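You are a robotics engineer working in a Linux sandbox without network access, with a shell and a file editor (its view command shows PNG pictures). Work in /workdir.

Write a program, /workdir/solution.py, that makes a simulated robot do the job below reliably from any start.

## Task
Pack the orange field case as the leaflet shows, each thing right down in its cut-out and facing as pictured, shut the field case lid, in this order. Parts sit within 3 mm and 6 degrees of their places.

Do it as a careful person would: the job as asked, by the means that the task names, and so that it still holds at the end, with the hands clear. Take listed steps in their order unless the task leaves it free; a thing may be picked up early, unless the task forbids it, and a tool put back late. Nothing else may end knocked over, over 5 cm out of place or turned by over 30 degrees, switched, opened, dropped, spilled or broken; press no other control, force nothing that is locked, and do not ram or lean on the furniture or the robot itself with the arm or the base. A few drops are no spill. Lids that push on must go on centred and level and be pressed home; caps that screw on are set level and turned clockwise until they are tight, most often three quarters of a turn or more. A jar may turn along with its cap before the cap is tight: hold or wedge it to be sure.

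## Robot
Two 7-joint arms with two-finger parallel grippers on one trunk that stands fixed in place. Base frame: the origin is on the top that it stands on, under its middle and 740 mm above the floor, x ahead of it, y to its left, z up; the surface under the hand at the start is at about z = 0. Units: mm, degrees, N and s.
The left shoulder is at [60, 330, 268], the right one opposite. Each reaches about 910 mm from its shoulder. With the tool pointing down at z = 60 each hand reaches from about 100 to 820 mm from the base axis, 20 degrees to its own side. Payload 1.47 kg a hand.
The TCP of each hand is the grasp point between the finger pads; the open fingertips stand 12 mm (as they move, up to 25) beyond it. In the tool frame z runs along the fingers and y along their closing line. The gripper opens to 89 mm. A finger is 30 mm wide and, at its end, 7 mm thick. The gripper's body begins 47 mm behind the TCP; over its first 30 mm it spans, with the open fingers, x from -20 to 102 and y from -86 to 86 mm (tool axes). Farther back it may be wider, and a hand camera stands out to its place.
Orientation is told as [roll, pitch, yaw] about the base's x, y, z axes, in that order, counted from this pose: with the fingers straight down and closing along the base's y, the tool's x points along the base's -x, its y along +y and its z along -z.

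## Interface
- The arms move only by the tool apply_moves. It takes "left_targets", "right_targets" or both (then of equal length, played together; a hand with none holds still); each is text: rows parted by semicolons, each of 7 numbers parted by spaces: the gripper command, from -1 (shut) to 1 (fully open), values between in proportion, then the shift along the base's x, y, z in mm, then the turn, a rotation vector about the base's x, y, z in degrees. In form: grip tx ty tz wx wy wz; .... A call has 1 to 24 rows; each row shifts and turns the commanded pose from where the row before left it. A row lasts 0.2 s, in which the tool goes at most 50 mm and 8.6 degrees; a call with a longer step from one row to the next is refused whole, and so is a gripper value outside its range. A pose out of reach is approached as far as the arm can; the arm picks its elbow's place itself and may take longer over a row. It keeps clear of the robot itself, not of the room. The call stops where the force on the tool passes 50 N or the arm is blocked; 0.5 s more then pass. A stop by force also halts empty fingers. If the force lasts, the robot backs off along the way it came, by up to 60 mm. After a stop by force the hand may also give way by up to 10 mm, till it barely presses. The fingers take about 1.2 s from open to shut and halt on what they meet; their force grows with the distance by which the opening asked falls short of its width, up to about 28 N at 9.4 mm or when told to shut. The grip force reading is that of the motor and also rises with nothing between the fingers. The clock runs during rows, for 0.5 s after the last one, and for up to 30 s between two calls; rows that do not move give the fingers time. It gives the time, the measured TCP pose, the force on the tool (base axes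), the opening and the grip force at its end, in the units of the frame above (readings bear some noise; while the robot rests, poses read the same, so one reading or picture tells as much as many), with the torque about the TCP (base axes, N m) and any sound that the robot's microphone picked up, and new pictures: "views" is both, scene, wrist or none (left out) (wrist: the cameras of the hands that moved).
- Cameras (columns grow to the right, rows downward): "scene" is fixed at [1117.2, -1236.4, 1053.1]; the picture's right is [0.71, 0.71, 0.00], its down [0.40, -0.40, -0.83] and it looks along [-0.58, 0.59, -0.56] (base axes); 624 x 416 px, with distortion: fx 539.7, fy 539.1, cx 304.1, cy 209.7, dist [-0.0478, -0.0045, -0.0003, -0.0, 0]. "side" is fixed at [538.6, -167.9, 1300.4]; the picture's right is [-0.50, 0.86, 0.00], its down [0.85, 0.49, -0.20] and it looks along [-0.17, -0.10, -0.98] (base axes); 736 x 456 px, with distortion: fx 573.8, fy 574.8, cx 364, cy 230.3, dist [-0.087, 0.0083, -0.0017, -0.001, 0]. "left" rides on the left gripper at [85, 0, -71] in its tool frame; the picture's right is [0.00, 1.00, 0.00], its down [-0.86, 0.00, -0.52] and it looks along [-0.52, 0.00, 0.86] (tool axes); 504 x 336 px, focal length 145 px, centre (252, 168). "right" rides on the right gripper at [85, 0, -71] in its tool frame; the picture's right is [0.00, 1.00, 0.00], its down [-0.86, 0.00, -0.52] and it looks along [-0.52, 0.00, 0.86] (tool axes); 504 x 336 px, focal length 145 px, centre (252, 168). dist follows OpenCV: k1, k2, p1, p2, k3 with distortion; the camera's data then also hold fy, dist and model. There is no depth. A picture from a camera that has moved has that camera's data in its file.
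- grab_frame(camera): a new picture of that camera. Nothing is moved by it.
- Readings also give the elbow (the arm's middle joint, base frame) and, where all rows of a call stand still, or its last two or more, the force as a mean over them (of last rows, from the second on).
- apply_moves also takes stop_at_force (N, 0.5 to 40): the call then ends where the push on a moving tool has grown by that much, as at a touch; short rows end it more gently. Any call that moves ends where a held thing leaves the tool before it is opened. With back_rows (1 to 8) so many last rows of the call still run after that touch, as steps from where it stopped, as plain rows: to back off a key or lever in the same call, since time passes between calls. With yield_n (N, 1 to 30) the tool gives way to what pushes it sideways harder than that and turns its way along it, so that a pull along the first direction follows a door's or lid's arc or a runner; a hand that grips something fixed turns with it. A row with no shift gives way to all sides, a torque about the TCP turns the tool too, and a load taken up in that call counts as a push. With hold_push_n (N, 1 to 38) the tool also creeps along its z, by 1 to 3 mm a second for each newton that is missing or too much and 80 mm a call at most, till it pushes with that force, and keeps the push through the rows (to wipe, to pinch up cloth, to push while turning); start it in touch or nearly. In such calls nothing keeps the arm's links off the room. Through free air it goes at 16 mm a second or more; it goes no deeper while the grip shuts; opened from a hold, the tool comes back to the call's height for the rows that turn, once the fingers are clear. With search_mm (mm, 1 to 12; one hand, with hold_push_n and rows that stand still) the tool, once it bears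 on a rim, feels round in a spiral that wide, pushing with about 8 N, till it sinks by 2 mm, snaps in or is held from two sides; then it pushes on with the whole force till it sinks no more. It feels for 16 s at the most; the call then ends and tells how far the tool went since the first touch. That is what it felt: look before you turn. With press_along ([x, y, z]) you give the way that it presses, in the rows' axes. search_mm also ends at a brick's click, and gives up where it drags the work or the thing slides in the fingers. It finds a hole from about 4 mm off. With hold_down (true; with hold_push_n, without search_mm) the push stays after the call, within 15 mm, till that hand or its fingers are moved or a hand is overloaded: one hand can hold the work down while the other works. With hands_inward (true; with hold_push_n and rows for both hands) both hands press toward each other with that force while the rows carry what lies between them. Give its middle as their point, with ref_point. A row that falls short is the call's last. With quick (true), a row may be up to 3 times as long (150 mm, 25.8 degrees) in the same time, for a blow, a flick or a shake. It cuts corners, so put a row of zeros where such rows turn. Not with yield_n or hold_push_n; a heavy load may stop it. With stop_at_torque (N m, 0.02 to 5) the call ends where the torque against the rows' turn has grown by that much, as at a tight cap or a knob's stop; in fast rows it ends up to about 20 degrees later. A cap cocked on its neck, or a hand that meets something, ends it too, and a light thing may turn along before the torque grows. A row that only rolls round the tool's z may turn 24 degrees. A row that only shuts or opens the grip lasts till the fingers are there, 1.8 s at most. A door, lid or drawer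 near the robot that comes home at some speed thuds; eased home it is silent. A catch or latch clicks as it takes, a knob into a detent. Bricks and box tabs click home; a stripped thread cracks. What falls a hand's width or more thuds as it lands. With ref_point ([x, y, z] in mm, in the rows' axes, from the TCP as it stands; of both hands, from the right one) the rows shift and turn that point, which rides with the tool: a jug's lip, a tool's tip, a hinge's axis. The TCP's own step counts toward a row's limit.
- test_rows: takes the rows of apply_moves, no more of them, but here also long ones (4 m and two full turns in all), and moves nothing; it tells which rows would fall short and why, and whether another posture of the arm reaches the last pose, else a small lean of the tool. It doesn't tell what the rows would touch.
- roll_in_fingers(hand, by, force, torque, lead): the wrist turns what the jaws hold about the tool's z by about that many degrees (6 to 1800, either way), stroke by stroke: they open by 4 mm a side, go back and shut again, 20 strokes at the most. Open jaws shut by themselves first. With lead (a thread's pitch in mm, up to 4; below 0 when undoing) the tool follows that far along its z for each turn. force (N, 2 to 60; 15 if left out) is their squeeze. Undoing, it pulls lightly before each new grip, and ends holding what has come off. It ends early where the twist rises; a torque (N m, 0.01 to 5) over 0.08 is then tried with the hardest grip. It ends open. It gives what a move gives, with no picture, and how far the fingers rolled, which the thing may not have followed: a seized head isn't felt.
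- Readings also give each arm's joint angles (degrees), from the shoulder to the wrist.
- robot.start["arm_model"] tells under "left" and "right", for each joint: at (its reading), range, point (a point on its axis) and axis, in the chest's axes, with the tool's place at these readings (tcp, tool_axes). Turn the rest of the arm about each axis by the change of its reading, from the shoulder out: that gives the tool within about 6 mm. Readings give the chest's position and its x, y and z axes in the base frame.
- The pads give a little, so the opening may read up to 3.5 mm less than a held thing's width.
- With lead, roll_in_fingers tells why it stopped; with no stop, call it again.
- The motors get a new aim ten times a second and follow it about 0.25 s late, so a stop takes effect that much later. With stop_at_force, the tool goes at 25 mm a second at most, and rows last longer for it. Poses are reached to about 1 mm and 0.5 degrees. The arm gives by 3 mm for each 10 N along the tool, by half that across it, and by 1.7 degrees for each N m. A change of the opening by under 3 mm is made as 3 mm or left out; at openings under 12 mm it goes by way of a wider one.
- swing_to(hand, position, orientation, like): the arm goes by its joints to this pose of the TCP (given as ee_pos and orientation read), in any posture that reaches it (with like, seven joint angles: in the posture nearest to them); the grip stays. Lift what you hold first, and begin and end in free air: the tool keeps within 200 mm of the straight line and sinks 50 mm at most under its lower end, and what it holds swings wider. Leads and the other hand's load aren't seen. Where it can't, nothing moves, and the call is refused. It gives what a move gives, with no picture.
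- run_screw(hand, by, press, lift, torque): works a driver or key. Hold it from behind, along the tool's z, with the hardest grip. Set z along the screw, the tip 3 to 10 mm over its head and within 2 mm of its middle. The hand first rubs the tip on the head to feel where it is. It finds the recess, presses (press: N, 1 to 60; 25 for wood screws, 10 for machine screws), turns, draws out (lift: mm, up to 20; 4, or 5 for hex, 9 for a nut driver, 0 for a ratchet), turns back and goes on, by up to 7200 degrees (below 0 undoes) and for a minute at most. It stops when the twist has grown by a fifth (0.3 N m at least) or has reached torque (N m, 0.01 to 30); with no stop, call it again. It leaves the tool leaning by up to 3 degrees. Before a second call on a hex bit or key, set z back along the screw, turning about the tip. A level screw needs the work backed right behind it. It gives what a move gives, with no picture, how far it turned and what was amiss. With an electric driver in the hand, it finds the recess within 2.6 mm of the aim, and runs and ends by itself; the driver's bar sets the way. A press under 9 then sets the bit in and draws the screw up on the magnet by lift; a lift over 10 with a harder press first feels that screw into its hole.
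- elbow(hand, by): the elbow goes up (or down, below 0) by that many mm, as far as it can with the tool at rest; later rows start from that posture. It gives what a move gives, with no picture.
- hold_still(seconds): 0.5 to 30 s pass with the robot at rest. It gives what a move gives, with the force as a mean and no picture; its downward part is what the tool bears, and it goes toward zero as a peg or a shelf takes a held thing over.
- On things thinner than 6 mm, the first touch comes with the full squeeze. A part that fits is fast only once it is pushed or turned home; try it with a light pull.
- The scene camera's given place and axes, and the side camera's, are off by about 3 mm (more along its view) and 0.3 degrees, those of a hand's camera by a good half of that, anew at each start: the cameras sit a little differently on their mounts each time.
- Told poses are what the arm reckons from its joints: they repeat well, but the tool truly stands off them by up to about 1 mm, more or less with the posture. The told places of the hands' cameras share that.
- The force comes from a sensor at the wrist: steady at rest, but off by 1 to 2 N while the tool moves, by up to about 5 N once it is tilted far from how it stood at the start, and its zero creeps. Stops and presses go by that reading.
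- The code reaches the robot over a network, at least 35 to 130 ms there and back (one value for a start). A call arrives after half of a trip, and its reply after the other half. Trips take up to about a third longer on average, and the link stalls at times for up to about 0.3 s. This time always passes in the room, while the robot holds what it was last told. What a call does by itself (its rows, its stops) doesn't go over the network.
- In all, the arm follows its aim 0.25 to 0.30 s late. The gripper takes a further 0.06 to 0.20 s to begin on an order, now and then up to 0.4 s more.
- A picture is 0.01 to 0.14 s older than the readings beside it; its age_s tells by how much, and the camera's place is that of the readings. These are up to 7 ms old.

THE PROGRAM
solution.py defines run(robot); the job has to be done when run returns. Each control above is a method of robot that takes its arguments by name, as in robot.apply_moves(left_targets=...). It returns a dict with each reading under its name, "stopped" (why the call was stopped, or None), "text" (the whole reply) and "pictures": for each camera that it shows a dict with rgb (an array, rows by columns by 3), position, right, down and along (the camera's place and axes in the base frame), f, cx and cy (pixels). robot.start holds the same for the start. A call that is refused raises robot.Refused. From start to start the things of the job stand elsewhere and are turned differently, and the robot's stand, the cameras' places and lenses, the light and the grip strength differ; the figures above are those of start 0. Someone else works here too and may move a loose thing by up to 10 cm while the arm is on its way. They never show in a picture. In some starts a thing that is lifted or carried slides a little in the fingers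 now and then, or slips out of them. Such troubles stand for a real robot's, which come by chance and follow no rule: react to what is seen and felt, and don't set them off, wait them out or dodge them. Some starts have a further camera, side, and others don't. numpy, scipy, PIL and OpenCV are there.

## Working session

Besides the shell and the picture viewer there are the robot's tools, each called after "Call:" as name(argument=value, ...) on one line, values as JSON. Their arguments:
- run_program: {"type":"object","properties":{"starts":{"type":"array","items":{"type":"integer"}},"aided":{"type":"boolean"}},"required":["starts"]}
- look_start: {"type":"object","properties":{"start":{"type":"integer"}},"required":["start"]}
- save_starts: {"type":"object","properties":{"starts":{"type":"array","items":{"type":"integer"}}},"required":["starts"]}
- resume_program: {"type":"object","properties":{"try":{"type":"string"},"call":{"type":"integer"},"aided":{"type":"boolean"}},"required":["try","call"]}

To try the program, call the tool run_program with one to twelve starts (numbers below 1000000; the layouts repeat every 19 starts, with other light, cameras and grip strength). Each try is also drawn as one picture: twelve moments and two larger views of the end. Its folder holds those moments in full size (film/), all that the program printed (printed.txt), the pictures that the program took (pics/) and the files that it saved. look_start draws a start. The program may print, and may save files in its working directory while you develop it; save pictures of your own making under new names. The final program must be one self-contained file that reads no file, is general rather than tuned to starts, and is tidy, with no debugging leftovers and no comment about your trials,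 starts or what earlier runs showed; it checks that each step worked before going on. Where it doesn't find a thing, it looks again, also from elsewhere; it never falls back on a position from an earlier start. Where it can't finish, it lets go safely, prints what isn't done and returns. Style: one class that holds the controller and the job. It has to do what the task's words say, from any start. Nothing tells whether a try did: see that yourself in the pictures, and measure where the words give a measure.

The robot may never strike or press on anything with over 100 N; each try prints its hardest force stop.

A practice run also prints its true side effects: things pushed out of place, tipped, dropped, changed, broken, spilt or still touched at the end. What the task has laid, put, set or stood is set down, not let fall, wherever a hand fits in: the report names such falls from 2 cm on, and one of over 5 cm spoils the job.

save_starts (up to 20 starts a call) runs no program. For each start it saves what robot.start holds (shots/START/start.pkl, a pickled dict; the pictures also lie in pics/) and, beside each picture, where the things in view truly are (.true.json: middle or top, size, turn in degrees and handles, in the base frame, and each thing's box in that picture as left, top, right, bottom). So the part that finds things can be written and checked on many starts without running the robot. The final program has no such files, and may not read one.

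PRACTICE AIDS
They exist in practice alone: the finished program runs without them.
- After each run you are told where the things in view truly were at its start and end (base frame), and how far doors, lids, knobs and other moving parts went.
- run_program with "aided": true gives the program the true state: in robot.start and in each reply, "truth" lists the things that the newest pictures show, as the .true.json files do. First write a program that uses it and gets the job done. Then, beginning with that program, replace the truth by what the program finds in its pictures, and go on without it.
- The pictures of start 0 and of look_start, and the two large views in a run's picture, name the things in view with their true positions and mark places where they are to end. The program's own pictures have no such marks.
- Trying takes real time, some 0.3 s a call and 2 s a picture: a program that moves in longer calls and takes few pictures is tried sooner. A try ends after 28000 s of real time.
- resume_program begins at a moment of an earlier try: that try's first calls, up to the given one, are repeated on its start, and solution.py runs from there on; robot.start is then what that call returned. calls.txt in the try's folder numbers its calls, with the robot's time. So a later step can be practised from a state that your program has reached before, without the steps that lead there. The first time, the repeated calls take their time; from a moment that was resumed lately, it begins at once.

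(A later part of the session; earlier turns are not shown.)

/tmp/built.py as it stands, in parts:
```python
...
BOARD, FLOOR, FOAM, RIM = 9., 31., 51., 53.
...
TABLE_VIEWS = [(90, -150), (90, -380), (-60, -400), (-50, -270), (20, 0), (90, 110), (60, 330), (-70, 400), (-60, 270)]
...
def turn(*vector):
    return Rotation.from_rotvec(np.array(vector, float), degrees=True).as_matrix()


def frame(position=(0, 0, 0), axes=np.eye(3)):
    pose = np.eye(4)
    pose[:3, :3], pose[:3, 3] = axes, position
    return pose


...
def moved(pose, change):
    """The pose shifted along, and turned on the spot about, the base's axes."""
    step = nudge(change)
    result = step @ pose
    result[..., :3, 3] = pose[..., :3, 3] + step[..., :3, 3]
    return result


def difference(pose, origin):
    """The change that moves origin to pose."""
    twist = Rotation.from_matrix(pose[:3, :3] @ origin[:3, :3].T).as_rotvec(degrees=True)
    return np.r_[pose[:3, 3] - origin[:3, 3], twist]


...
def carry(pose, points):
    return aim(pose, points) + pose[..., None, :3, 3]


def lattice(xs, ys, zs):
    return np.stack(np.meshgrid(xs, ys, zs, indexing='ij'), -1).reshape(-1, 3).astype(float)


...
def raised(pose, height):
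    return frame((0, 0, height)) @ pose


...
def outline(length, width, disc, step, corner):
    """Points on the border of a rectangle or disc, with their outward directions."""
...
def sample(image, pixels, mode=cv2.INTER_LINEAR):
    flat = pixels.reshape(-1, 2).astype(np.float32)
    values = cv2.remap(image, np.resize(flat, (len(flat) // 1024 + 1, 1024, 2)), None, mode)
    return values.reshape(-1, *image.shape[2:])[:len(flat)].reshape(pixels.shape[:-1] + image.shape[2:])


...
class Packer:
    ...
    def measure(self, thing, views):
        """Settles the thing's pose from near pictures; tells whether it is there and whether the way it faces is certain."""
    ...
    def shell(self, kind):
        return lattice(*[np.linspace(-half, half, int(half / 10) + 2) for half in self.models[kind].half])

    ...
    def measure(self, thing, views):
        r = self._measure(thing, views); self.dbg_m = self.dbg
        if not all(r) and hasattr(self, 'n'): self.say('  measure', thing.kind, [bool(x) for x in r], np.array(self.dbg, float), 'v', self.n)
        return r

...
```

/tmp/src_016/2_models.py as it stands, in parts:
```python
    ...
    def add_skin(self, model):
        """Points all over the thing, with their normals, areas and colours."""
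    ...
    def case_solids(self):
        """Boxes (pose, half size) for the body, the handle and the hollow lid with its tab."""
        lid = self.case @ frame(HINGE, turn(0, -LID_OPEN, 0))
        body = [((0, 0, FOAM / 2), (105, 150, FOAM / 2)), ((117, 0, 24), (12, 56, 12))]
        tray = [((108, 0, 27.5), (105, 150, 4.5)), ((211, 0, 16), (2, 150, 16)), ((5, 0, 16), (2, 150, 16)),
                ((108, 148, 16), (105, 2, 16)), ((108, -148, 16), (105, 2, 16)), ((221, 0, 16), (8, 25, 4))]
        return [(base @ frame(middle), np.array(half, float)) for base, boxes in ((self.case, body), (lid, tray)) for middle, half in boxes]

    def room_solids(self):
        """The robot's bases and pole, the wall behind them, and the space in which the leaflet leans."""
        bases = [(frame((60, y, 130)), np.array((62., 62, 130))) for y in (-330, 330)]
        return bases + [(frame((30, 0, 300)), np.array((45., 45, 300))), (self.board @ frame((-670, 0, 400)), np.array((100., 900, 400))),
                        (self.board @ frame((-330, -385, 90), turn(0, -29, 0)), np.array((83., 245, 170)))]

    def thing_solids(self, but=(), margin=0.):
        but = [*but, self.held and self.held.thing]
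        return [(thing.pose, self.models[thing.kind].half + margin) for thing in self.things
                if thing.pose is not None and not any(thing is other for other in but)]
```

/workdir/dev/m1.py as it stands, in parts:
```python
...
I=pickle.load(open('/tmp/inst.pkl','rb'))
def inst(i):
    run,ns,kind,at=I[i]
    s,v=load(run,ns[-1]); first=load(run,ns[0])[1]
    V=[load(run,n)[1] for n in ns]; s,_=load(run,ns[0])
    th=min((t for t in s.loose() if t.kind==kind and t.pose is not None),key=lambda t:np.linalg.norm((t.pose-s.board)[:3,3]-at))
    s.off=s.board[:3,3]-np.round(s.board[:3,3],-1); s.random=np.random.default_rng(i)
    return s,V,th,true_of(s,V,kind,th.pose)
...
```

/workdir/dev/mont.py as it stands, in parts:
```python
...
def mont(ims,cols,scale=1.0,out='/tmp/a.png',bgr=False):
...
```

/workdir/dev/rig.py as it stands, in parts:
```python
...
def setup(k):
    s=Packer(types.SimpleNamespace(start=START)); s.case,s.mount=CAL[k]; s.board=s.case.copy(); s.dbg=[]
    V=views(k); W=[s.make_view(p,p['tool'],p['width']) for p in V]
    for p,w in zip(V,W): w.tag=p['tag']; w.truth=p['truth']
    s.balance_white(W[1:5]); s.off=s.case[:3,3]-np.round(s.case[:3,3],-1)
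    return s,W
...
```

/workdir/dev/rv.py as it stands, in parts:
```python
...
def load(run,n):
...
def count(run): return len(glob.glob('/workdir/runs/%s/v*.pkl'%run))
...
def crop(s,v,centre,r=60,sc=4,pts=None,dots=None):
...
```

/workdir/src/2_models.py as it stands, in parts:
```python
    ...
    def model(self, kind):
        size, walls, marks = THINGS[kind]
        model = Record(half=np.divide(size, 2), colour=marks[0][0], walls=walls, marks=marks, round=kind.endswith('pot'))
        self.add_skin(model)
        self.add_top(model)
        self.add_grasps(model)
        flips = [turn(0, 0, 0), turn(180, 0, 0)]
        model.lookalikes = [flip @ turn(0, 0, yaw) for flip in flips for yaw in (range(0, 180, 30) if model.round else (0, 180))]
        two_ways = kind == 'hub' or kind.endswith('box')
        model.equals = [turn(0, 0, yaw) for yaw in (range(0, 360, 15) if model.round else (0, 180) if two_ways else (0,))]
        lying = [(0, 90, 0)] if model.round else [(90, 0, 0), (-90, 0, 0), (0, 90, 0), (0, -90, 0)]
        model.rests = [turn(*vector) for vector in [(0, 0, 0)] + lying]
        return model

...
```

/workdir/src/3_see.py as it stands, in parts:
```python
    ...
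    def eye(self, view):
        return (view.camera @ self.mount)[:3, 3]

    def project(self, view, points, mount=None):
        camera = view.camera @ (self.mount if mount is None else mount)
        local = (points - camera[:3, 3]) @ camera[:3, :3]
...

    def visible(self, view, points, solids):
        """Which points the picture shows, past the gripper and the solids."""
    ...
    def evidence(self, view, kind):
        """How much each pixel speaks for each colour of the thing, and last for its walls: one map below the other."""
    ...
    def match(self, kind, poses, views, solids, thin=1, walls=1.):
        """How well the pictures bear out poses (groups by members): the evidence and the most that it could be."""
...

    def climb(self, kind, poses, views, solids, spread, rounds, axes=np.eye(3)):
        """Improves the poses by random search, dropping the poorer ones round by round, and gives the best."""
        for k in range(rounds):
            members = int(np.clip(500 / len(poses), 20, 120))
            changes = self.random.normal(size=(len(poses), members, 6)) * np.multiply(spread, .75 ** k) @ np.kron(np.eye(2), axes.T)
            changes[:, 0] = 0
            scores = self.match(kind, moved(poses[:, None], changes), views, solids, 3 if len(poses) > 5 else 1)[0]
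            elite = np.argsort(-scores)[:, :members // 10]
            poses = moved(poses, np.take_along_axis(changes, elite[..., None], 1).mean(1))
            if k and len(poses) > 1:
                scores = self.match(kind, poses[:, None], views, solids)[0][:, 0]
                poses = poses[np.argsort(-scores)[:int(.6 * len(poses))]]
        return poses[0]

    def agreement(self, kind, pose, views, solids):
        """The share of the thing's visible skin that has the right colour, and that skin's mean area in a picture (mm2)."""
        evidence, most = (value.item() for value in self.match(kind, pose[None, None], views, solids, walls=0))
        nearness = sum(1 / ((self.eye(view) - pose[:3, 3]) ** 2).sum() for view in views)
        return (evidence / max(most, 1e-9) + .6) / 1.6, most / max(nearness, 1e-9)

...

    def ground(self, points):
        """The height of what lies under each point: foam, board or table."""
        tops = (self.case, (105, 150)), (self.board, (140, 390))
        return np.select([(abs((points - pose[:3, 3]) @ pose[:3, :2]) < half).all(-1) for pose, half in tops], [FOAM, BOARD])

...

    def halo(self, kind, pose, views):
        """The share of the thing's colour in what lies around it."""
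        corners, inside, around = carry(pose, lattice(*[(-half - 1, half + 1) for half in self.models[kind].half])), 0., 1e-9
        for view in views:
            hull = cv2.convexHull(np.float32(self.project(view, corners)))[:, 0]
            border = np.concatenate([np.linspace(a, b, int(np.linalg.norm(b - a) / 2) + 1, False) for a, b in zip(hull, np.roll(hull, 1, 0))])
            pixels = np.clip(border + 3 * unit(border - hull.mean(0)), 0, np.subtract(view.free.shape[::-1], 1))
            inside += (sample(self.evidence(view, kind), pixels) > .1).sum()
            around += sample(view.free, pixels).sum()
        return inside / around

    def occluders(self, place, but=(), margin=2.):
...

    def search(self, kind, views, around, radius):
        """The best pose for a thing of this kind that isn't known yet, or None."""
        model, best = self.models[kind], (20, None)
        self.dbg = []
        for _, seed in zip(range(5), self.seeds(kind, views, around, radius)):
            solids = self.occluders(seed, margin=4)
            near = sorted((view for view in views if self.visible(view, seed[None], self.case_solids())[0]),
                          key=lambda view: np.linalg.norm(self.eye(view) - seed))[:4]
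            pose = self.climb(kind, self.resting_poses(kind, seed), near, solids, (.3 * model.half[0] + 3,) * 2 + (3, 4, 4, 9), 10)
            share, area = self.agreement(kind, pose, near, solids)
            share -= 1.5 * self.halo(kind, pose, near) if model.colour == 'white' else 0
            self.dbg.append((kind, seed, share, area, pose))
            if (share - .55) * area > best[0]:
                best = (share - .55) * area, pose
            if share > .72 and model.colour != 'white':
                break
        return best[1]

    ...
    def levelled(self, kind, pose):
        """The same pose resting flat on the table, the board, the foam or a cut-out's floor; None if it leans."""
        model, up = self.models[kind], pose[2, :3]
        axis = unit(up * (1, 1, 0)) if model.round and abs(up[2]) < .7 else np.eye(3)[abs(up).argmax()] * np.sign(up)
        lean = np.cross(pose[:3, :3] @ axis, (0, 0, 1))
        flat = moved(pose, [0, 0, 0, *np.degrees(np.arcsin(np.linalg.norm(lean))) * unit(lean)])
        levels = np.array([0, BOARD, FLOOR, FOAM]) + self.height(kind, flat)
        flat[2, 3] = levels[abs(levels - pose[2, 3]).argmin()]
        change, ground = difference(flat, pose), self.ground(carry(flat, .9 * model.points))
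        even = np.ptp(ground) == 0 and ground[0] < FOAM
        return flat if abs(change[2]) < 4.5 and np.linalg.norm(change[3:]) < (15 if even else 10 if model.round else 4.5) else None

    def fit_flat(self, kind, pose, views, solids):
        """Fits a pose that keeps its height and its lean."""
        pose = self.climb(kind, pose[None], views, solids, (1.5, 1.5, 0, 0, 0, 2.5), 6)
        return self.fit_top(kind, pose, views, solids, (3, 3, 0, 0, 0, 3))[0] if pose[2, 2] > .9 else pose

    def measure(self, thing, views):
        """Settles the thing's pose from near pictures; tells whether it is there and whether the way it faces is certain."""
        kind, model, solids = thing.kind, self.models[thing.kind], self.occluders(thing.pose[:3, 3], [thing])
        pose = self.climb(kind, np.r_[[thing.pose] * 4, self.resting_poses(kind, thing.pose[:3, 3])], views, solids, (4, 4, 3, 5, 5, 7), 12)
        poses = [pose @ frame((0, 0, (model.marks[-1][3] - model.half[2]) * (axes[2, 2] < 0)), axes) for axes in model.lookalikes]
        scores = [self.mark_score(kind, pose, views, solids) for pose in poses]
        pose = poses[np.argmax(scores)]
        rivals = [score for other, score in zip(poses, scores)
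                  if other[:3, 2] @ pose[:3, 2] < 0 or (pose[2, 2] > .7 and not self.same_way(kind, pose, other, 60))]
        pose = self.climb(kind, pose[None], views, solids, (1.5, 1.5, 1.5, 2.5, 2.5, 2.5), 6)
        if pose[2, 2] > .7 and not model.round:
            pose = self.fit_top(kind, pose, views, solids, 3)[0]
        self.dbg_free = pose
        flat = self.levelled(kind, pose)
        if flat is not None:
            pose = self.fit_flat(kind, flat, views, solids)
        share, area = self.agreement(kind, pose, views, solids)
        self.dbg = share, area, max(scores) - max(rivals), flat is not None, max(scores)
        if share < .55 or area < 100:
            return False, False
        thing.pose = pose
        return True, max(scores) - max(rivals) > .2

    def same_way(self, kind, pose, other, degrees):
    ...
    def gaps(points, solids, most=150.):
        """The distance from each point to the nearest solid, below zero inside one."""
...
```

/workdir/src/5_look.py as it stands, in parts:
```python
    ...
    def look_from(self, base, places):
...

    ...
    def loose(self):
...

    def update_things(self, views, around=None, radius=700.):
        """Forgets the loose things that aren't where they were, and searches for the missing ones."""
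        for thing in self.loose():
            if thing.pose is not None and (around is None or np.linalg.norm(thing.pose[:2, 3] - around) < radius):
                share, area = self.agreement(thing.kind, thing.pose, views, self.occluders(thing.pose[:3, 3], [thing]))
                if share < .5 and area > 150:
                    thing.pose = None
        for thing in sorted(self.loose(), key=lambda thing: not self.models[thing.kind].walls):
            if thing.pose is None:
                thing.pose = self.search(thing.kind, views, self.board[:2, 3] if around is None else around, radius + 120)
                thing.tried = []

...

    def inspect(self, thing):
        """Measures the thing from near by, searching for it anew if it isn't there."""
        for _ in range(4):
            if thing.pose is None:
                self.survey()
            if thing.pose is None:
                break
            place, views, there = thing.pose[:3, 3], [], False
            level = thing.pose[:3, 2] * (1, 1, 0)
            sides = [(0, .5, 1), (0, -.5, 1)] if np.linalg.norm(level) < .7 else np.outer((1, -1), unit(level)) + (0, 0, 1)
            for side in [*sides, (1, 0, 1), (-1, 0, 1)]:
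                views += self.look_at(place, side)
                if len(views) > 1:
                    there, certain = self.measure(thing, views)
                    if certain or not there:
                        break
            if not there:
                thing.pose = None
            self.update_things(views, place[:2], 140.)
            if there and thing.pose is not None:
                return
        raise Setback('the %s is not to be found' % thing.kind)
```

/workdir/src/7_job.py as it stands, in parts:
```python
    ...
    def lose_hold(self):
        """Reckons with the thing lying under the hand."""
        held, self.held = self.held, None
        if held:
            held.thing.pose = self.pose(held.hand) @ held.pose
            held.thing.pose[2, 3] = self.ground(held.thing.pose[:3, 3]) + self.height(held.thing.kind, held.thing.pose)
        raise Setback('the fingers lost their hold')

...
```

View /tmp/a.png

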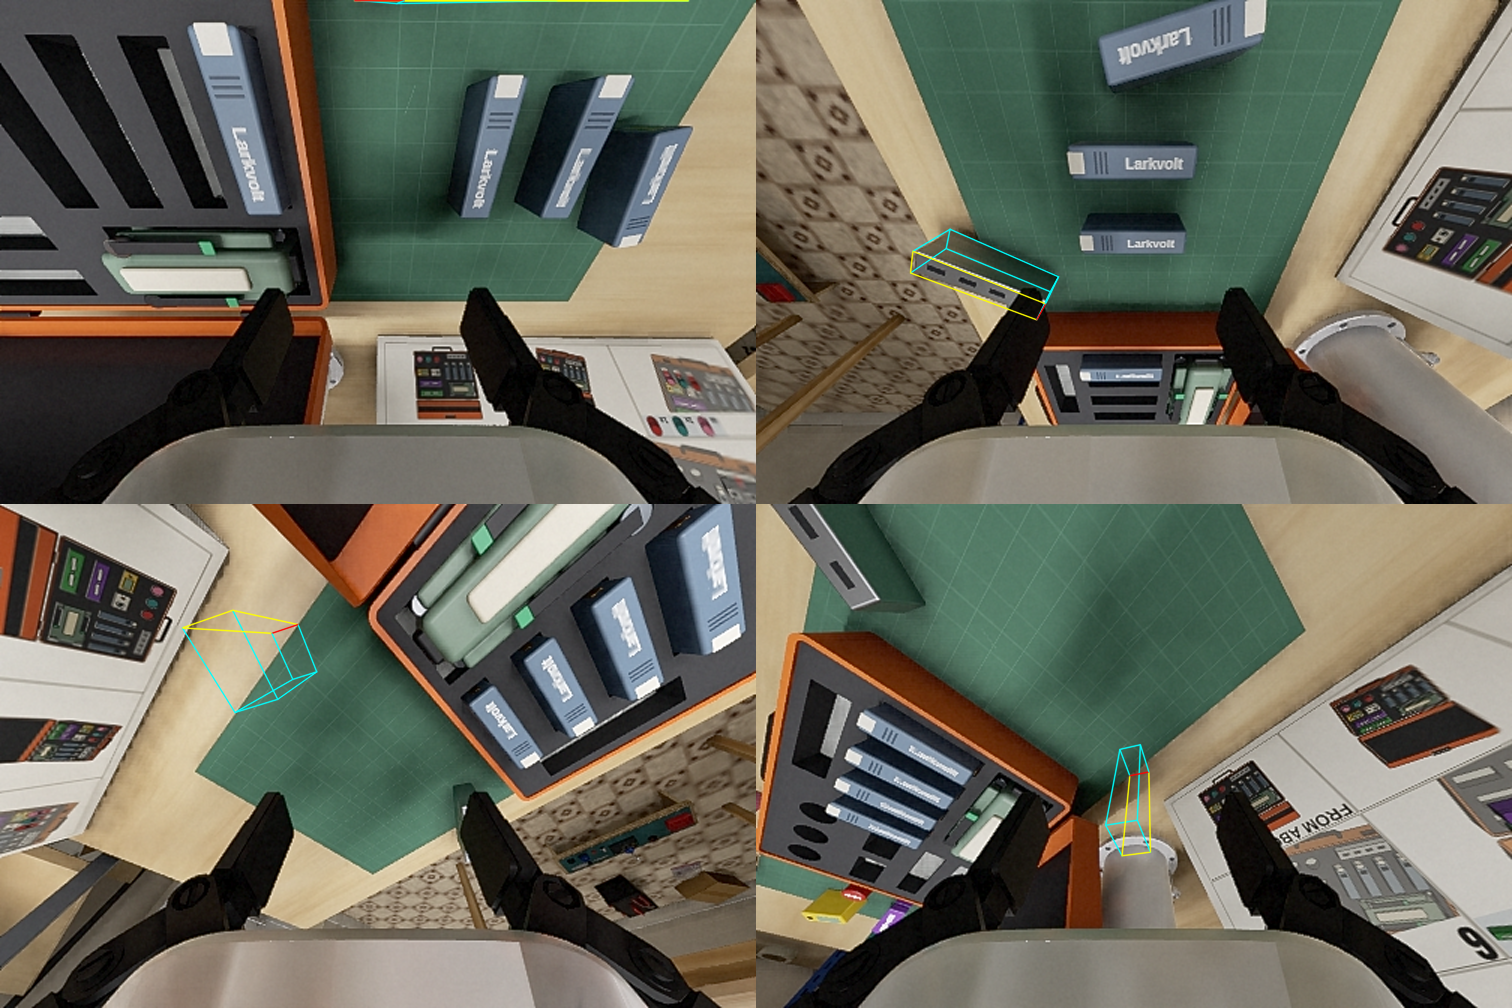

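```bash
cd /workdir; cat > dev/ed.py <<'E'
def sub(f,a,b,n=1):
    p='/workdir/src/'+f; s=open(p).read(); assert s.count(a)>=1,(f,a); assert n==0 or s.count(a)==n,(f,a,s.count(a)); open(p,'w').write(s.replace(a,b))
def between(f,a,b,new):
    p='/workdir/src/'+f; s=open(p).read(); i=s.index(a); j=s.index(b,i); open(p,'w').write(s[:i]+new+s[j:])
E
cd dev; python - <<'E'
from ed import *
sub('2_models.py','''        self.add_skin(model)
''','''        border = outline(*size[:2], True, 8, 0)[0] if model.round else lattice([-1, 1], [-1, 1], [0]) * model.half
        model.corners = np.concatenate([border + (0, 0, side * model.half[2]) for side in (-1, 1)])
        self.add_skin(model)
''')
between('3_see.py','    def climb(','    def agreement(','''    def climb(self, kind, poses, views, solids, spread, rounds):
        """Improves the poses by random search, dropping the poorer ones round by round, and gives the best."""
        def varied(poses, changes):
            poses = moved(poses, changes)
            corners = carry(poses, self.models[kind].corners)
            sunk = (np.minimum(self.ground(corners), FLOOR) - corners[..., 2]).max(-1)
            poses[..., 2, 3] += np.maximum(sunk - 1, 0) * (spread[2] > 0)
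            return poses

        for k in range(rounds):
            members = int(np.clip(500 / len(poses), 20, 120))
            changes = self.random.normal(size=(len(poses), members, 6)) * np.multiply(spread, .75 ** k)
            changes[:, 0] = 0
            scores = self.match(kind, varied(poses[:, None], changes), views, solids, 3 if len(poses) > 5 else 1)[0]
            elite = np.argsort(-scores)[:, :members // 10]
            poses = varied(poses, np.take_along_axis(changes, elite[..., None], 1).mean(1))
            if k and len(poses) > 1:
                scores = self.match(kind, poses[:, None], views, solids)[0][:, 0]
                poses = poses[np.argsort(-scores)[:int(.6 * len(poses))]]
        return poses[0]

''')
between('3_see.py','    def ground(','    def halo(','''    def ground(self, points, solids=()):
        """The height of what lies under each point: table, board, foam or one of the solids."""
        tops = (self.case, (105, 150)), (self.board, (140, 390))
        ground = np.select([(abs((points - pose[:3, 3]) @ pose[:3, :2]) < half).all(-1) for pose, half in tops], [FOAM, BOARD])
        for pose, half in solids:
            over = self.gaps(points * (1, 1, 0) + (0, 0, pose[2, 3]), [(pose, half)], 15.) < 12
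            ground = np.maximum(ground, over * (pose[2, 3] + abs(pose[2, :3]) @ half))
        return ground

    def resting_poses(self, kind, place, solids=()):
        """Ways for a thing to rest at this place: on the ground and, if there is one, on a solid."""
        model = self.models[kind]
        poses = np.array([frame(place * (1, 1, 0), turn(0, 0, yaw) @ axes) for k, axes in enumerate(model.rests) if k in (0, 1, 3)
                          for yaw in range(0, 360 // len(model.equals) if k == 0 else 180, 20)])
        poses[:, 2, 3] = self.height(kind, poses)
        return np.concatenate([raised(poses, level) for level in np.unique([self.ground(place), self.ground(place, solids)])])

    def supported(self, kind, pose):
        """Whether a thing in this pose would rest on something."""
        points = carry(pose, self.shell(kind))
        return (points[:, 2] - self.ground(points, [solid for solid in self.thing_solids() if solid[0][2, 3] < pose[2, 3] - 10])).min() < 8

    def seeds(self, kind, views, around, radius, under):
        """Yields the places where the thing's colour shows from all sides, the likeliest first."""
        model, cell = self.models[kind], 5.
        xs, ys = (np.arange(max(middle - radius, low), min(middle + radius, high), cell)
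                  for middle, low, high in zip(around, self.board[:2, 3] - (230, 520), self.board[:2, 3] + (215, 520)))
        points = lattice(xs, ys, [15] if model.walls else np.unique(2 * model.half)).reshape(len(xs), len(ys), -1, 3)
        points[..., 2] += self.ground(points, under)
        votes, weights = np.zeros((2,) + points.shape[:-1], np.float32)
        for view in views:
            image = cv2.morphologyEx(self.evidence(view, kind)[:len(view.free)], cv2.MORPH_CLOSE, np.ones((7, 7)))
            weight = self.visible(view, points, self.case_solids()[:3]) * 200 ** 2 / ((points - self.eye(view)) ** 2).sum(-1)
            votes += weight * (sample(image, self.project(view, points)) + .6)
            weights += weight
        near, wide = (cv2.GaussianBlur(votes / (weights + .4), (0, 0), sigma).reshape(votes.shape) for sigma in (1.4, 8))
        votes = near - wide * (0 if model.walls else 1.5)
        votes[(self.gaps(points, self.thing_solids()) < 6) | (self.gaps(points, self.room_solids()) < 12)] = 0
        while votes.max() > .2:
            place = points[np.unravel_index(votes.argmax(), votes.shape)]
            votes[np.linalg.norm(points[..., :2] - place[:2], axis=-1) < 25 + .3 * model.half[0]] = 0
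            yield place

''')
sub('3_see.py','''    def search(self, kind, views, around, radius):
        """The best pose for a thing of this kind that isn't known yet, or None."""
        model, best = self.models[kind], (20, None)
        self.dbg = []
        for _, seed in zip(range(5), self.seeds(kind, views, around, radius)):''','''    def search(self, kind, views, around, radius, stacked=False):
        """The best pose for a thing of this kind that isn't known yet, or None; if asked, it may lie on other things."""
        model, best, under = self.models[kind], (20, None), self.thing_solids() if stacked else []
        self.dbg = []
        for _, seed in zip(range(8 if stacked else 5), self.seeds(kind, views, around, radius, under)):''')
sub('3_see.py','self.resting_poses(kind, seed), near','self.resting_poses(kind, seed, under), near')
sub('3_see.py','''            if (share - .55) * area > best[0]:
                best = (share - .55) * area, pose
            if share > .72 and model.colour != 'white':
                break
''','''            if (share - .55) * area > best[0] and self.supported(kind, pose):
                best = (share - .55) * area, pose
                if share > .72 and model.colour != 'white' and not stacked:
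                    break
''')
between('3_see.py','''        levels = np.array([0, BOARD, FLOOR, FOAM])''','    def fit_flat(','''        ground, around = self.ground(pose[:3, 3]), self.ground(carry(flat, 1.2 * model.corners)).max()
        levels = np.array([FLOOR, FOAM] if ground == FOAM else [ground]) + self.height(kind, flat)
        flat[2, 3] = levels[abs(levels - pose[2, 3]).argmin()]
        change, may_lean = difference(flat, pose), ground == FOAM or around > ground
        return flat if abs(change[2]) < 4.5 and np.linalg.norm(change[3:]) < ((4.5, 10)[model.round] if may_lean else 15) else None

''')
sub('3_see.py','''        pose = self.climb(kind, np.r_[[thing.pose] * 4, self.resting_poses(kind, thing.pose[:3, 3])], views, solids, (4, 4, 3, 5, 5, 7), 12)
''','''        guesses = np.r_[[thing.pose] * 4, self.resting_poses(kind, thing.pose[:3, 3], self.thing_solids([thing]))]
        pose = self.climb(kind, guesses, views, solids, (4, 4, 3, 5, 5, 7), 12)
''')
sub('3_see.py','''        if share < .55 or area < 100:
            return False, False
        thing.pose = pose
        return True, max(scores) - max(rivals) > .2
''','''        if share < .55 or area < 100 or not self.supported(kind, pose):
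            return False, False
        thing.pose = pose
        return True, max(scores) - max(rivals) > .2 and (max(scores) > .1 or model.colour != 'white')
''')
between('5_look.py','    def update_things(','    def inspect(','''    def update_things(self, views, around=None, radius=700., stacked=False):
        """Searches for the loose things that are missing or aren't where they were."""
        for thing in sorted(self.loose(), key=lambda thing: not self.models[thing.kind].walls):
            before = thing.pose
            if before is not None:
                share, area = self.agreement(thing.kind, before, views, self.occluders(before[:3, 3], [thing]))
                if share > .45 or area < .25 * self.models[thing.kind].half.prod() ** (2 / 3) * 4:
                    continue
            thing.pose = None
            found = self.search(thing.kind, views, self.board[:2, 3] if around is None else around, radius + 120, stacked)
            thing.pose, thing.tried = before if found is None else found, []

    def survey(self, views=()):
        """Searches the table, from other sides too and on top of the other things if one is missing."""
        for height, yaw, stacked in ((170, 180, False), (190, 130, True), (150, 230, True)):
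            views = list(views)[-9:] + self.look_from(self.board, [(x, y, height, yaw) for x, y in TABLE_VIEWS])
            self.update_things(views, stacked=stacked)
            if all(thing.pose is not None for thing in self.loose()):
                return

''')
sub('5_look.py','''            if before is not None:
                share, area''','''            if before is not None:
                if around is not None and np.linalg.norm(before[:2, 3] - around) > radius:
                    continue
                share, area''')
sub('5_look.py',"area < .25 * self.models[thing.kind].half.prod() ** (2 / 3) * 4","area < self.models[thing.kind].half[:2].prod()")
sub('5_look.py','''        for _ in range(4):
            if thing.pose is None:
                self.survey()
''','''        for attempt in range(5):
            if thing.pose is None or attempt == 2:
                thing.pose = None
                self.survey()
''')
sub('5_look.py','''            if not there:
                thing.pose = None
            self.update_things(views, place[:2], 140.)
            if there and thing.pose is not None:
                return
''','''            there = there and (certain or attempt > 2 or self.models[thing.kind].colour != 'white')
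            if not there:
                thing.pose = None
            self.update_things(views, place[:2], 140.)
            if there:
                return
''')
sub('7_job.py',"self.ground(held.thing.pose[:3, 3]) + self.height","self.ground(held.thing.pose[:3, 3]) + self.height")
sub('8_debug.py','''    def search(self, kind, views, around, radius):
        r = self._search(kind, views, around, radius)''','''    def search(self, kind, views, around, radius, stacked=False):
        r = self._search(kind, views, around, radius, stacked)''')
E
export OMP_NUM_THREADS=1 OPENBLAS_NUM_THREADS=1; time python m1.py
```

```text
0 6_start1 drone T 7 [-103.0, -403.0, 27.0] yy err [-0.7, -0.1, -1.2] -1 0 [0.7, 4607.61, 0.33, 0.0, 0.76] []
26 6_start13 hub T 13 [154.0, -293.0, 24.0] yy err [-0.7, 1.4, 0.1] 3 0 [0.95, 2028.46, 1.06, 0.0, 1.06] []
42 6_start17 green box T 0 [-114.0, 283.0, 28.0] nn err [17.8, -66.5, -0.5] 0 0 [0.5, 2367.39, 0.76, 1.0, 0.0] []
59 6_start2 hub T 90 [25.0, -280.0, 57.0] yy err [-1.4, 2.5, -0.0] 0  [0.94, 719.36, 0.42, 1.0, 0.32] []
78 6_start3 camera T 14 [157.0, 288.0, 26.0] yy err [0.0, -0.2, 0.2] 1 0 [0.86, 1273.8, 1.1, 0.0, 1.1] []
84 6_start3 pink pot T 90 [74.0, 425.0, 14.0] yn err [-0.7, -0.8, 0.0] 0  [0.96, 739.75, 0.14, 1.0, -0.14] []
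109 6_start7 pack T 0 [5.0, -251.0, 27.0] nn err [20.4, 53.5, 0.9] 6 -37 [0.34, 716.65, 0.13, 0.0, 0.0] []
113 6_start7 hub T 10 [158.0, -234.0, 24.0] yy err [0.4, 0.4, -0.2] -2 0 [0.94, 2009.63, 0.99, 0.0, 0.99] []
128 7_start19 pack T 0 [17.0, -126.0, 49.0] nn err [-5.3, -42.0, -22.2] 0 0 [0.5, 940.43, 0.09, 0.0, 0.0] []
130 7_start19 pack T 90 [-22.0, -329.0, 19.0] yy err [2.2, -1.8, 7.5] 90  [0.79, 1476.32, 0.29, 1.0, 0.0] []
131 7_start19 pack T 90 [-22.0, -329.0, 19.0] yn err [1.0, 0.0, -0.5] 0  [0.96, 2320.55, 0.17, 1.0, 0.17] []
134 7_start19 hub T 0 [124.0, -212.0, 27.0] yn err [-269.3, 14.2, 40.2] 107 -28 [0.76, 720.13, 0.39, 0.0, 0.0] []
135 7_start19 hub T 0 [124.0, -212.0, 27.0] nn err [-267.5, 19.6, 45.2] 99 1 [0.88, 396.22, 0.44, 0.0, 0.0] []
138 7_start19 camera T 14 [164.0, 324.0, 25.0] yy err [0.1, -0.7, 0.4] 1 0 [0.66, 1265.26, 1.11, 0.0, 1.11] []
139 7_start19 camera T 13 [165.0, 323.0, 25.0] yy err [-0.2, -0.8, 0.2] 1 0 [0.64, 1284.64, 1.11, 0.0, 1.11] []
156 7_start23 camera T 19 [150.0, 231.0, 27.0] yy err [0.2, 0.1, 0.2] 0 -1 [0.84, 1244.95, 1.06, 0.0, 1.06] []
165 7_start25 pack T 0 [-61.0, -335.0, 27.0] nn err [67.1, -19.7, -1.7] 1 3 [0.4, 1416.44, 0.21, 1.0, 0.0] []
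181 7_start26 hub T 10 [158.0, -233.0, 24.0] yy err [0.9, -0.1, -0.2] -2 1 [0.76, 2018.43, 0.85, 0.0, 0.85] []
186 7_start26 camera T 12 [161.0, 269.0, 25.0] yy err [-0.5, 0.2, 0.7] 2 1 [0.75, 1281.2, 1.1, 0.0, 1.1] []
197 7_start27 hub T 11 [156.0, -284.0, 24.0] yy err [-0.3, 1.0, -0.8] -1 0 [0.94, 2024.64, 1.05, 0.0, 1.05] []
258 7_start30 pink pot T 0 [167.0, 236.0, 19.0] nn err [-4.0, 65.6, 0.0] 0 0 [0.0, 683.79, 0.28, 1.0, 0.0] []
295 7_start34 green box T 11 [69.0, 405.0, 25.0] yy err [0.8, -0.1, 0.2] -1 0 [0.78, 2361.14, 0.99, 0.0, 0.99] []
297 7_start34 camera T 14 [159.0, 206.0, 26.0] yy err [-0.4, 0.4, -0.6] 1 0 [0.82, 1273.14, 1.1, 0.0, 1.1] []
309 7_start35 hub T 11 [157.0, -329.0, 24.0] yy err [0.9, -0.5, -0.2] -1 0 [0.95, 2048.74, 1.03, 0.0, 1.03] []
319 [ 0.64  1.32 68.29] 0.6527464770971795
real	1m46.224s
user	3m26.642s
sys	0m3.299s
```

```bash
cd /workdir/dev; python - <<'E'
from ed import *
sub('3_see.py','''        guesses = np.r_[[thing.pose] * 4, self.resting_poses(kind, thing.pose[:3, 3], self.thing_solids([thing]))]
        pose = self.climb(kind, guesses, views, solids, (4, 4, 3, 5, 5, 7), 12)
''','''        pose = thing.pose
        for _ in range(3):
            guesses = np.r_[[pose] * 4, self.resting_poses(kind, pose[:3, 3], self.thing_solids([thing]))]
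            pose = self.climb(kind, guesses, views, solids, (4, 4, 3, 5, 5, 7), 12)
            if np.linalg.norm((pose - guesses[0])[:3, 3]) < 5:
                break
''')
E
export OMP_NUM_THREADS=1 OPENBLAS_NUM_THREADS=1; python m1.py "[42,84,109,124,128,129,130,131,134,135,149,150,165,204,221,258]" v; cat p2.py p3.py
```

```text
42 6_start17 green box T 0 [-114.0, 283.0, 28.0] nn err [17.8, -66.5, -0.5] 0 0 [0.54, 2355.16, 0.43, 0.0, 0.0] []
84 6_start3 pink pot T 90 [74.0, 425.0, 14.0] yy err [-0.1, -1.1, 0.0] 0  [0.97, 732.47, 0.34, 1.0, 0.13] []
109 6_start7 pack T 0 [5.0, -251.0, 27.0] nn err [20.4, 53.5, 0.9] 6 -37 [0.55, 1099.38, 0.11, 0.0, 0.11] []
124 7_start19 drone T 0 [21.0, -276.0, 63.0] yy err [0.8, 0.5, 0.1] 1 0 [0.65, 4111.19, 0.36, 0.0, 0.67] []
128 7_start19 pack T 0 [17.0, -126.0, 49.0] yy err [1.6, 2.4, 26.0] 162 179 [0.6, 1105.96, 0.45, 0.0, 0.0] []
129 7_start19 pack T 0 [-15.0, -356.0, 27.0] yy err [0.7, 0.6, -0.5] 0 0 [0.91, 1467.27, 0.75, 1.0, 0.75] []
130 7_start19 pack T 90 [-22.0, -329.0, 19.0] yn err [1.5, 0.2, -0.5] 0  [0.91, 2520.8, 0.02, 1.0, 0.0] []
131 7_start19 pack T 90 [-22.0, -329.0, 19.0] yn err [1.0, 0.0, -0.5] 0  [0.96, 2320.55, 0.17, 1.0, 0.17] []
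134 7_start19 hub T 0 [124.0, -212.0, 27.0] yn err [-274.5, 25.3, 55.5] 101 -17 [0.85, 381.15, 0.77, 0.0, 0.0] []
135 7_start19 hub T 0 [124.0, -212.0, 27.0] nn err [-267.5, 19.6, 45.2] 99 1 [0.98, 482.63, 0.35, 0.0, 0.0] []
149 7_start23 pack T 0 [18.0, -250.0, 27.0] yy err [-0.1, 0.3, -0.5] 0 0 [0.94, 1466.97, 0.8, 1.0, 0.8] []
150 7_start23 pack T 0 [108.0, -216.0, 27.0] yy err [-0.1, 0.1, -0.5] 0 -1 [0.95, 1496.38, 0.86, 1.0, 0.86] []
165 7_start25 pack T 0 [-61.0, -335.0, 27.0] yy err [0.3, 0.7, -0.5] 0 0 [0.9, 1374.55, 1.36, 1.0, 1.36] []
204 7_start27 teal pot T 90 [12.0, 425.0, 14.0] yy err [0.7, -0.6, 0.0] 0  [0.97, 920.04, 0.25, 1.0, 0.18] []
221 7_start28 teal pot T 90 [-28.0, 417.0, 14.0] yy err [-0.1, -1.1, 0.0] 0  [0.95, 746.36, 0.68, 1.0, 0.33] []
258 7_start30 pink pot T 0 [167.0, 236.0, 19.0] nn err [-4.0, 65.6, 0.0] 0 0 [0.0, 442.26, 0.54, 1.0, 0.0] []
16 [  1.09 170.4  279.82] 1.6314908564090729
from rig import *
from multiprocessing import Pool
cv2.setNumThreads(1)
def job(k):
    s,W=setup(k); S=[w for w in W if w.tag in('case','survey')]; t0=time.time(); o=[]
    for kind in sorted([l[0] for l in LEAFLET],key=lambda k:THINGS[k][1]==0):
        s.dbg=[]; pose=s.search(kind,S,s.board[:2,3],600)
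        if pose is None: o.append('  %d %s NONE %s'%(k,kind,[(d[1].round().tolist(),round(float(d[2]),2)) for d in s.dbg])); continue
        s.things.append(Record(kind=kind,pose=pose)); t=true_of(s,W,kind,pose); d,ti,ya=err(s,t,kind,pose)
        sh=[x[2] for x in s.dbg if x[4] is pose][0]
        if abs(d).max()>6 or abs(ti)>15 or sh<.68: o.append('  %d %-10s T%d d %s tilt %.0f yaw %.0f  %s'%(k,kind,t.get('tilt',0),d.round(),ti,ya,' '.join('%.2f/%d'%(x[2],x[3]) for x in s.dbg)))
    pickle.dump([(t.kind,t.pose) for t in s.things],open('/tmp/things%d.pkl'%k,'wb'))
    return '%d %.0fs '%(k,time.time()-t0)+''.join('\n'+x for x in o)+('\n' if o else '')
if __name__=='__main__':
    with Pool(2) as p:
        for r in p.imap(job,eval(sys.argv[1])): print(r,end='')
from rig import *
from multiprocessing import Pool
cv2.setNumThreads(1)
def job(k):
    s,W=setup(k); s.things=[Record(kind=a,pose=b) for a,b in pickle.load(open('/tmp/things%d.pkl'%k,'rb'))]; o=[]
    for th in s.things:
        C=[w for w in W if w.tag.startswith('close') and kname(w.tag)==th.kind and np.linalg.norm(s.eye(w)-th.pose[:3,3])<215 and s.visible(w,th.pose[None,:3,3],[])[0]]
        if len(C)<2: continue
        C=C[:3] if th.pose[2,2]<.7 else C[:2]
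        t0=time.time(); r=s.measure(th,C); t=true_of(s,C,th.kind,th.pose); d,ti,ya=err(s,t,th.kind,th.pose); f=err(s,t,th.kind,s.dbg_free)
        out=float((th.pose[:3,3]-s.case[:3,3])[:2]@th.pose[:2,2])
        o.append((k,th.kind,t.get('tilt',0),r,d,ti,ya,s.dbg,f,time.time()-t0,out))
    return o
if __name__=='__main__':
    with Pool(2) as p: R=sum(p.map(job,eval(sys.argv[1])),[])
    pickle.dump(R,open('/tmp/R.pkl','wb'))
    for k,kind,T,r,d,ti,ya,g,f,t,out in R:
        if T or not all(r) or abs(d).max()>1.6 or abs(ti)>1 or abs(ya)>1.5: print('%2d %-10s T%2d %d%d d %5.1f %5.1f %5.1f tilt %5.1f yaw %6.1f share %.2f area %4d margin %.2f flat %d sc %.2f'%(k,kind,T,*r,*d,ti,ya,*g),'in' if T==90 and out<0 else '')
    for kind in THINGS:
        A=np.array([[*r[4],r[6],*r[8][0],r[8][1],r[7][0],r[7][2]] for r in R if r[1]==kind and not r[2] and r[7][3] and abs(r[5])<1]); print('%-10s'%kind,len(A),'med',np.median(A[:,[2,6,7]],0),'sd',A[:,:7].std(0),'maxtilt %.1f'%A[:,7].max(),'min',A[:,8:].min(0))
    print(np.mean([r[9] for r in R]))
```

```bash
cd /workdir/dev; export OMP_NUM_THREADS=1 OPENBLAS_NUM_THREADS=1; python m1.py >/dev/null; python - <<'E'
import pickle,numpy as np,collections
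R=pickle.load(open('/tmp/m1.pkl','rb')); D=collections.defaultdict(list)
for i,kind,tilt,r,d,dt,dy,dbg,*_ in R:
    if np.linalg.norm(d)<3 and abs(dt)<10: D[kind].append(dbg[0])
    elif r[0]: print(i,kind,r,d.round(),dt,dbg)
for k,v in D.items(): print(k,len(v),np.sort(v)[:4].round(2),np.median(v).round(2))
E
mkdir -p /tmp/bk; cp /tmp/things*.pkl /tmp/bk/; python p2.py "range(19)" | cut -c1-150; python p3.py "range(19)" | grep -v ' 11 d ' | cut -c1-170
```

```text
128 pack [True, True] [ 2.  2. 26.] 161.87026044105681 (0.6036746675364388, np.float64(1105.9640475833255), np.float32(0.45056552), False, 0.0)
134 hub [True, False] [-275.   25.   55.] 101.24999717441565 (0.8516706551343725, np.float64(381.15419071200125), np.float64(0.7681895153128593), False, 0.0)
drone 20 [0.55 0.65 0.66 0.66] 0.72
pack 82 [0.63 0.87 0.87 0.88] 0.94
hub 22 [0.67 0.76 0.77 0.91] 0.94
green box 29 [0.58 0.73 0.74 0.77] 0.82
purple box 19 [0.97 0.97 0.97 0.98] 0.98
camera 28 [0.64 0.66 0.72 0.74] 0.83
checker 19 [0.75 0.79 0.8  0.81] 0.84
red pot 32 [0.82 0.85 0.86 0.87] 0.92
teal pot 35 [0.93 0.94 0.94 0.94] 0.98
pink pot 27 [0.89 0.95 0.96 0.96] 0.99
0 16s 1 16s 
  1 drone      T7 d [-0.  0.  0.] tilt -5 yaw 4  0.65/3480 0.65/3449 0.00/414 0.37/0 0.00/30
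2 16s 
  2 hub        T90 d [-0.  4.  7.] tilt -0 yaw 1  0.33/1250 0.95/3139 0.94/2782 0.97/2825 0.97/3020
3 15s 4 15s 5 15s 6 19s 
  6 green box  T0 d [ 3. -3. -3.] tilt 96 yaw -1  0.71/1746 0.69/1714 0.73/1522 0.76/3021
  6 drone      T0 d [2. 0. 4.] tilt 4 yaw -4  0.65/2881 0.37/0 0.65/3571 0.65/3440 0.00/160
7 17s 
  7 drone      T0 d [1. 0. 2.] tilt 1 yaw -1  0.66/3048 0.65/3594 0.66/3433 0.33/3381 0.19/1334
8 18s 
  8 green box  T0 d [1. 0. 1.] tilt 1 yaw -1  0.65/1737 0.64/1727 0.67/1514 0.63/1788 0.64/1855
9 16s 10 20s 11 18s 
  11 green box  T0 d [ 1. -1.  1.] tilt 4 yaw 4  0.65/1744 0.65/1665 0.68/1309 0.65/1766 0.00/164
12 20s 13 18s 14 18s 15 17s 
  15 drone      T0 d [ 3. -1.  3.] tilt 4 yaw -1  0.67/2973 0.14/1414 0.64/3220 0.00/153 0.00/7
16 18s 
  16 green box  T0 d [-1. -1. -8.] tilt 93 yaw -7  0.64/1730 0.65/1648 0.68/1309 0.64/1746 0.64/3424
17 19s 
  17 drone      T0 d [ 2. -1.  5.] tilt 3 yaw 1  0.67/2997 0.67/3385 0.17/1488 0.00/20 0.67/3753
18 20s 
  18 green box  T0 d [-2. -3. -5.] tilt 82 yaw 3  0.61/1794 0.61/1695 0.64/1588 0.62/2443 0.62/1622
  18 drone      T0 d [1. 1. 4.] tilt 4 yaw -0  0.68/2928 0.00/42 0.00/6 0.67/3527 0.21/1598multiprocessing.pool.RemoteTraceback: 
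"""
Traceback (most recent call last):
  File "/workdir/dev/p3.py", line 7, in job
    C=[w for w in W if w.tag.startswith('close') and kname(w.tag)==th.kind and np.linalg.norm(s.eye(w)-th.pose[:3,3])<215 and s.visible(w,th.pose[None,:3,3],[])[0]]
                                                                                                       ~~~~~~~^^^^^^
TypeError: 'NoneType' object is not subscriptable
"""

The above exception was the direct cause of the following exception:

Traceback (most recent call last):
  File "/workdir/dev/p3.py", line 15, in <module>
    with Pool(2) as p: R=sum(p.map(job,eval(sys.argv[1])),[])
                             ~~~~~^^^^^^^^^^^^^^^^^^^^^^^
TypeError: 'NoneType' object is not subscriptable
```

```bash
cd /workdir/dev; export OMP_NUM_THREADS=1 OPENBLAS_NUM_THREADS=1; sed -i "s/for t in s.things\],open/for t in s.things if t.pose is not None],open/" p2.py; python - <<'E'
import pickle
for k in range(19):
    T=[t for t in pickle.load(open('/tmp/things%d.pkl'%k,'rb')) if t[1] is not None]; pickle.dump(T,open('/tmp/things%d.pkl'%k,'wb'))
E
cat > m4.py <<'E'
from m1 import *
R=pickle.load(open('/tmp/m1.pkl','rb')); ims=[]
def show(s,v,kind,pose):
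    e=s.evidence(v,kind)[:len(v.free)]
    w=Record(**vars(v)); w.rgb=np.dstack([(e+.6)/1.6*255]*3).clip(0,255)
    return [crop(s,v,pose[:3,3],r=60,sc=2),crop(s,w,pose[:3,3],r=60,sc=2)]
for kind in ('green box','drone','camera'):
    for r in sorted([r for r in R if r[1]==kind and np.linalg.norm(r[4])<3],key=lambda r:r[7][0])[:2]:
        s,V,th,t=inst(r[0]); s.measure(th,V); print(r[0],I[r[0]][:3],np.round(s.dbg[0],2),s.white,t['tilt'])
        for v in V[:2]: ims+=show(s,v,kind,th.pose)
for k in (18,8):
    s,W=setup(k); pose=[p for a,p in pickle.load(open('/tmp/things%d.pkl'%k,'rb')) if a=='green box'][0]
    for v in sorted([w for w in W if w.tag in('case','survey') and s.visible(w,pose[None,:3,3],[])[0]],key=lambda w:np.linalg.norm(s.eye(w)-pose[:3,3]))[:2]: ims+=show(s,v,'green box',pose)
mont(ims,8)
E
python m4.py
```

```text
280 ('017_start33', [53, 54], 'green box') 0.58 [0.98 1.   1.02] 0
231 ('017_start29', [51, 52], 'green box') 0.73 [0.98 1.   1.02] 0
274 ('017_start33', [15, 16], 'drone') 0.55 [0.98 1.   1.02] 0
124 ('017_start19', [20, 21, 22], 'drone') 0.65 [1.   1.   0.99] 0
139 ('017_start19', [117, 118], 'camera') 0.64 [1.   1.   0.99] 13
138 ('017_start19', [103, 104], 'camera') 0.66 [1.   1.   0.99] 14
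```

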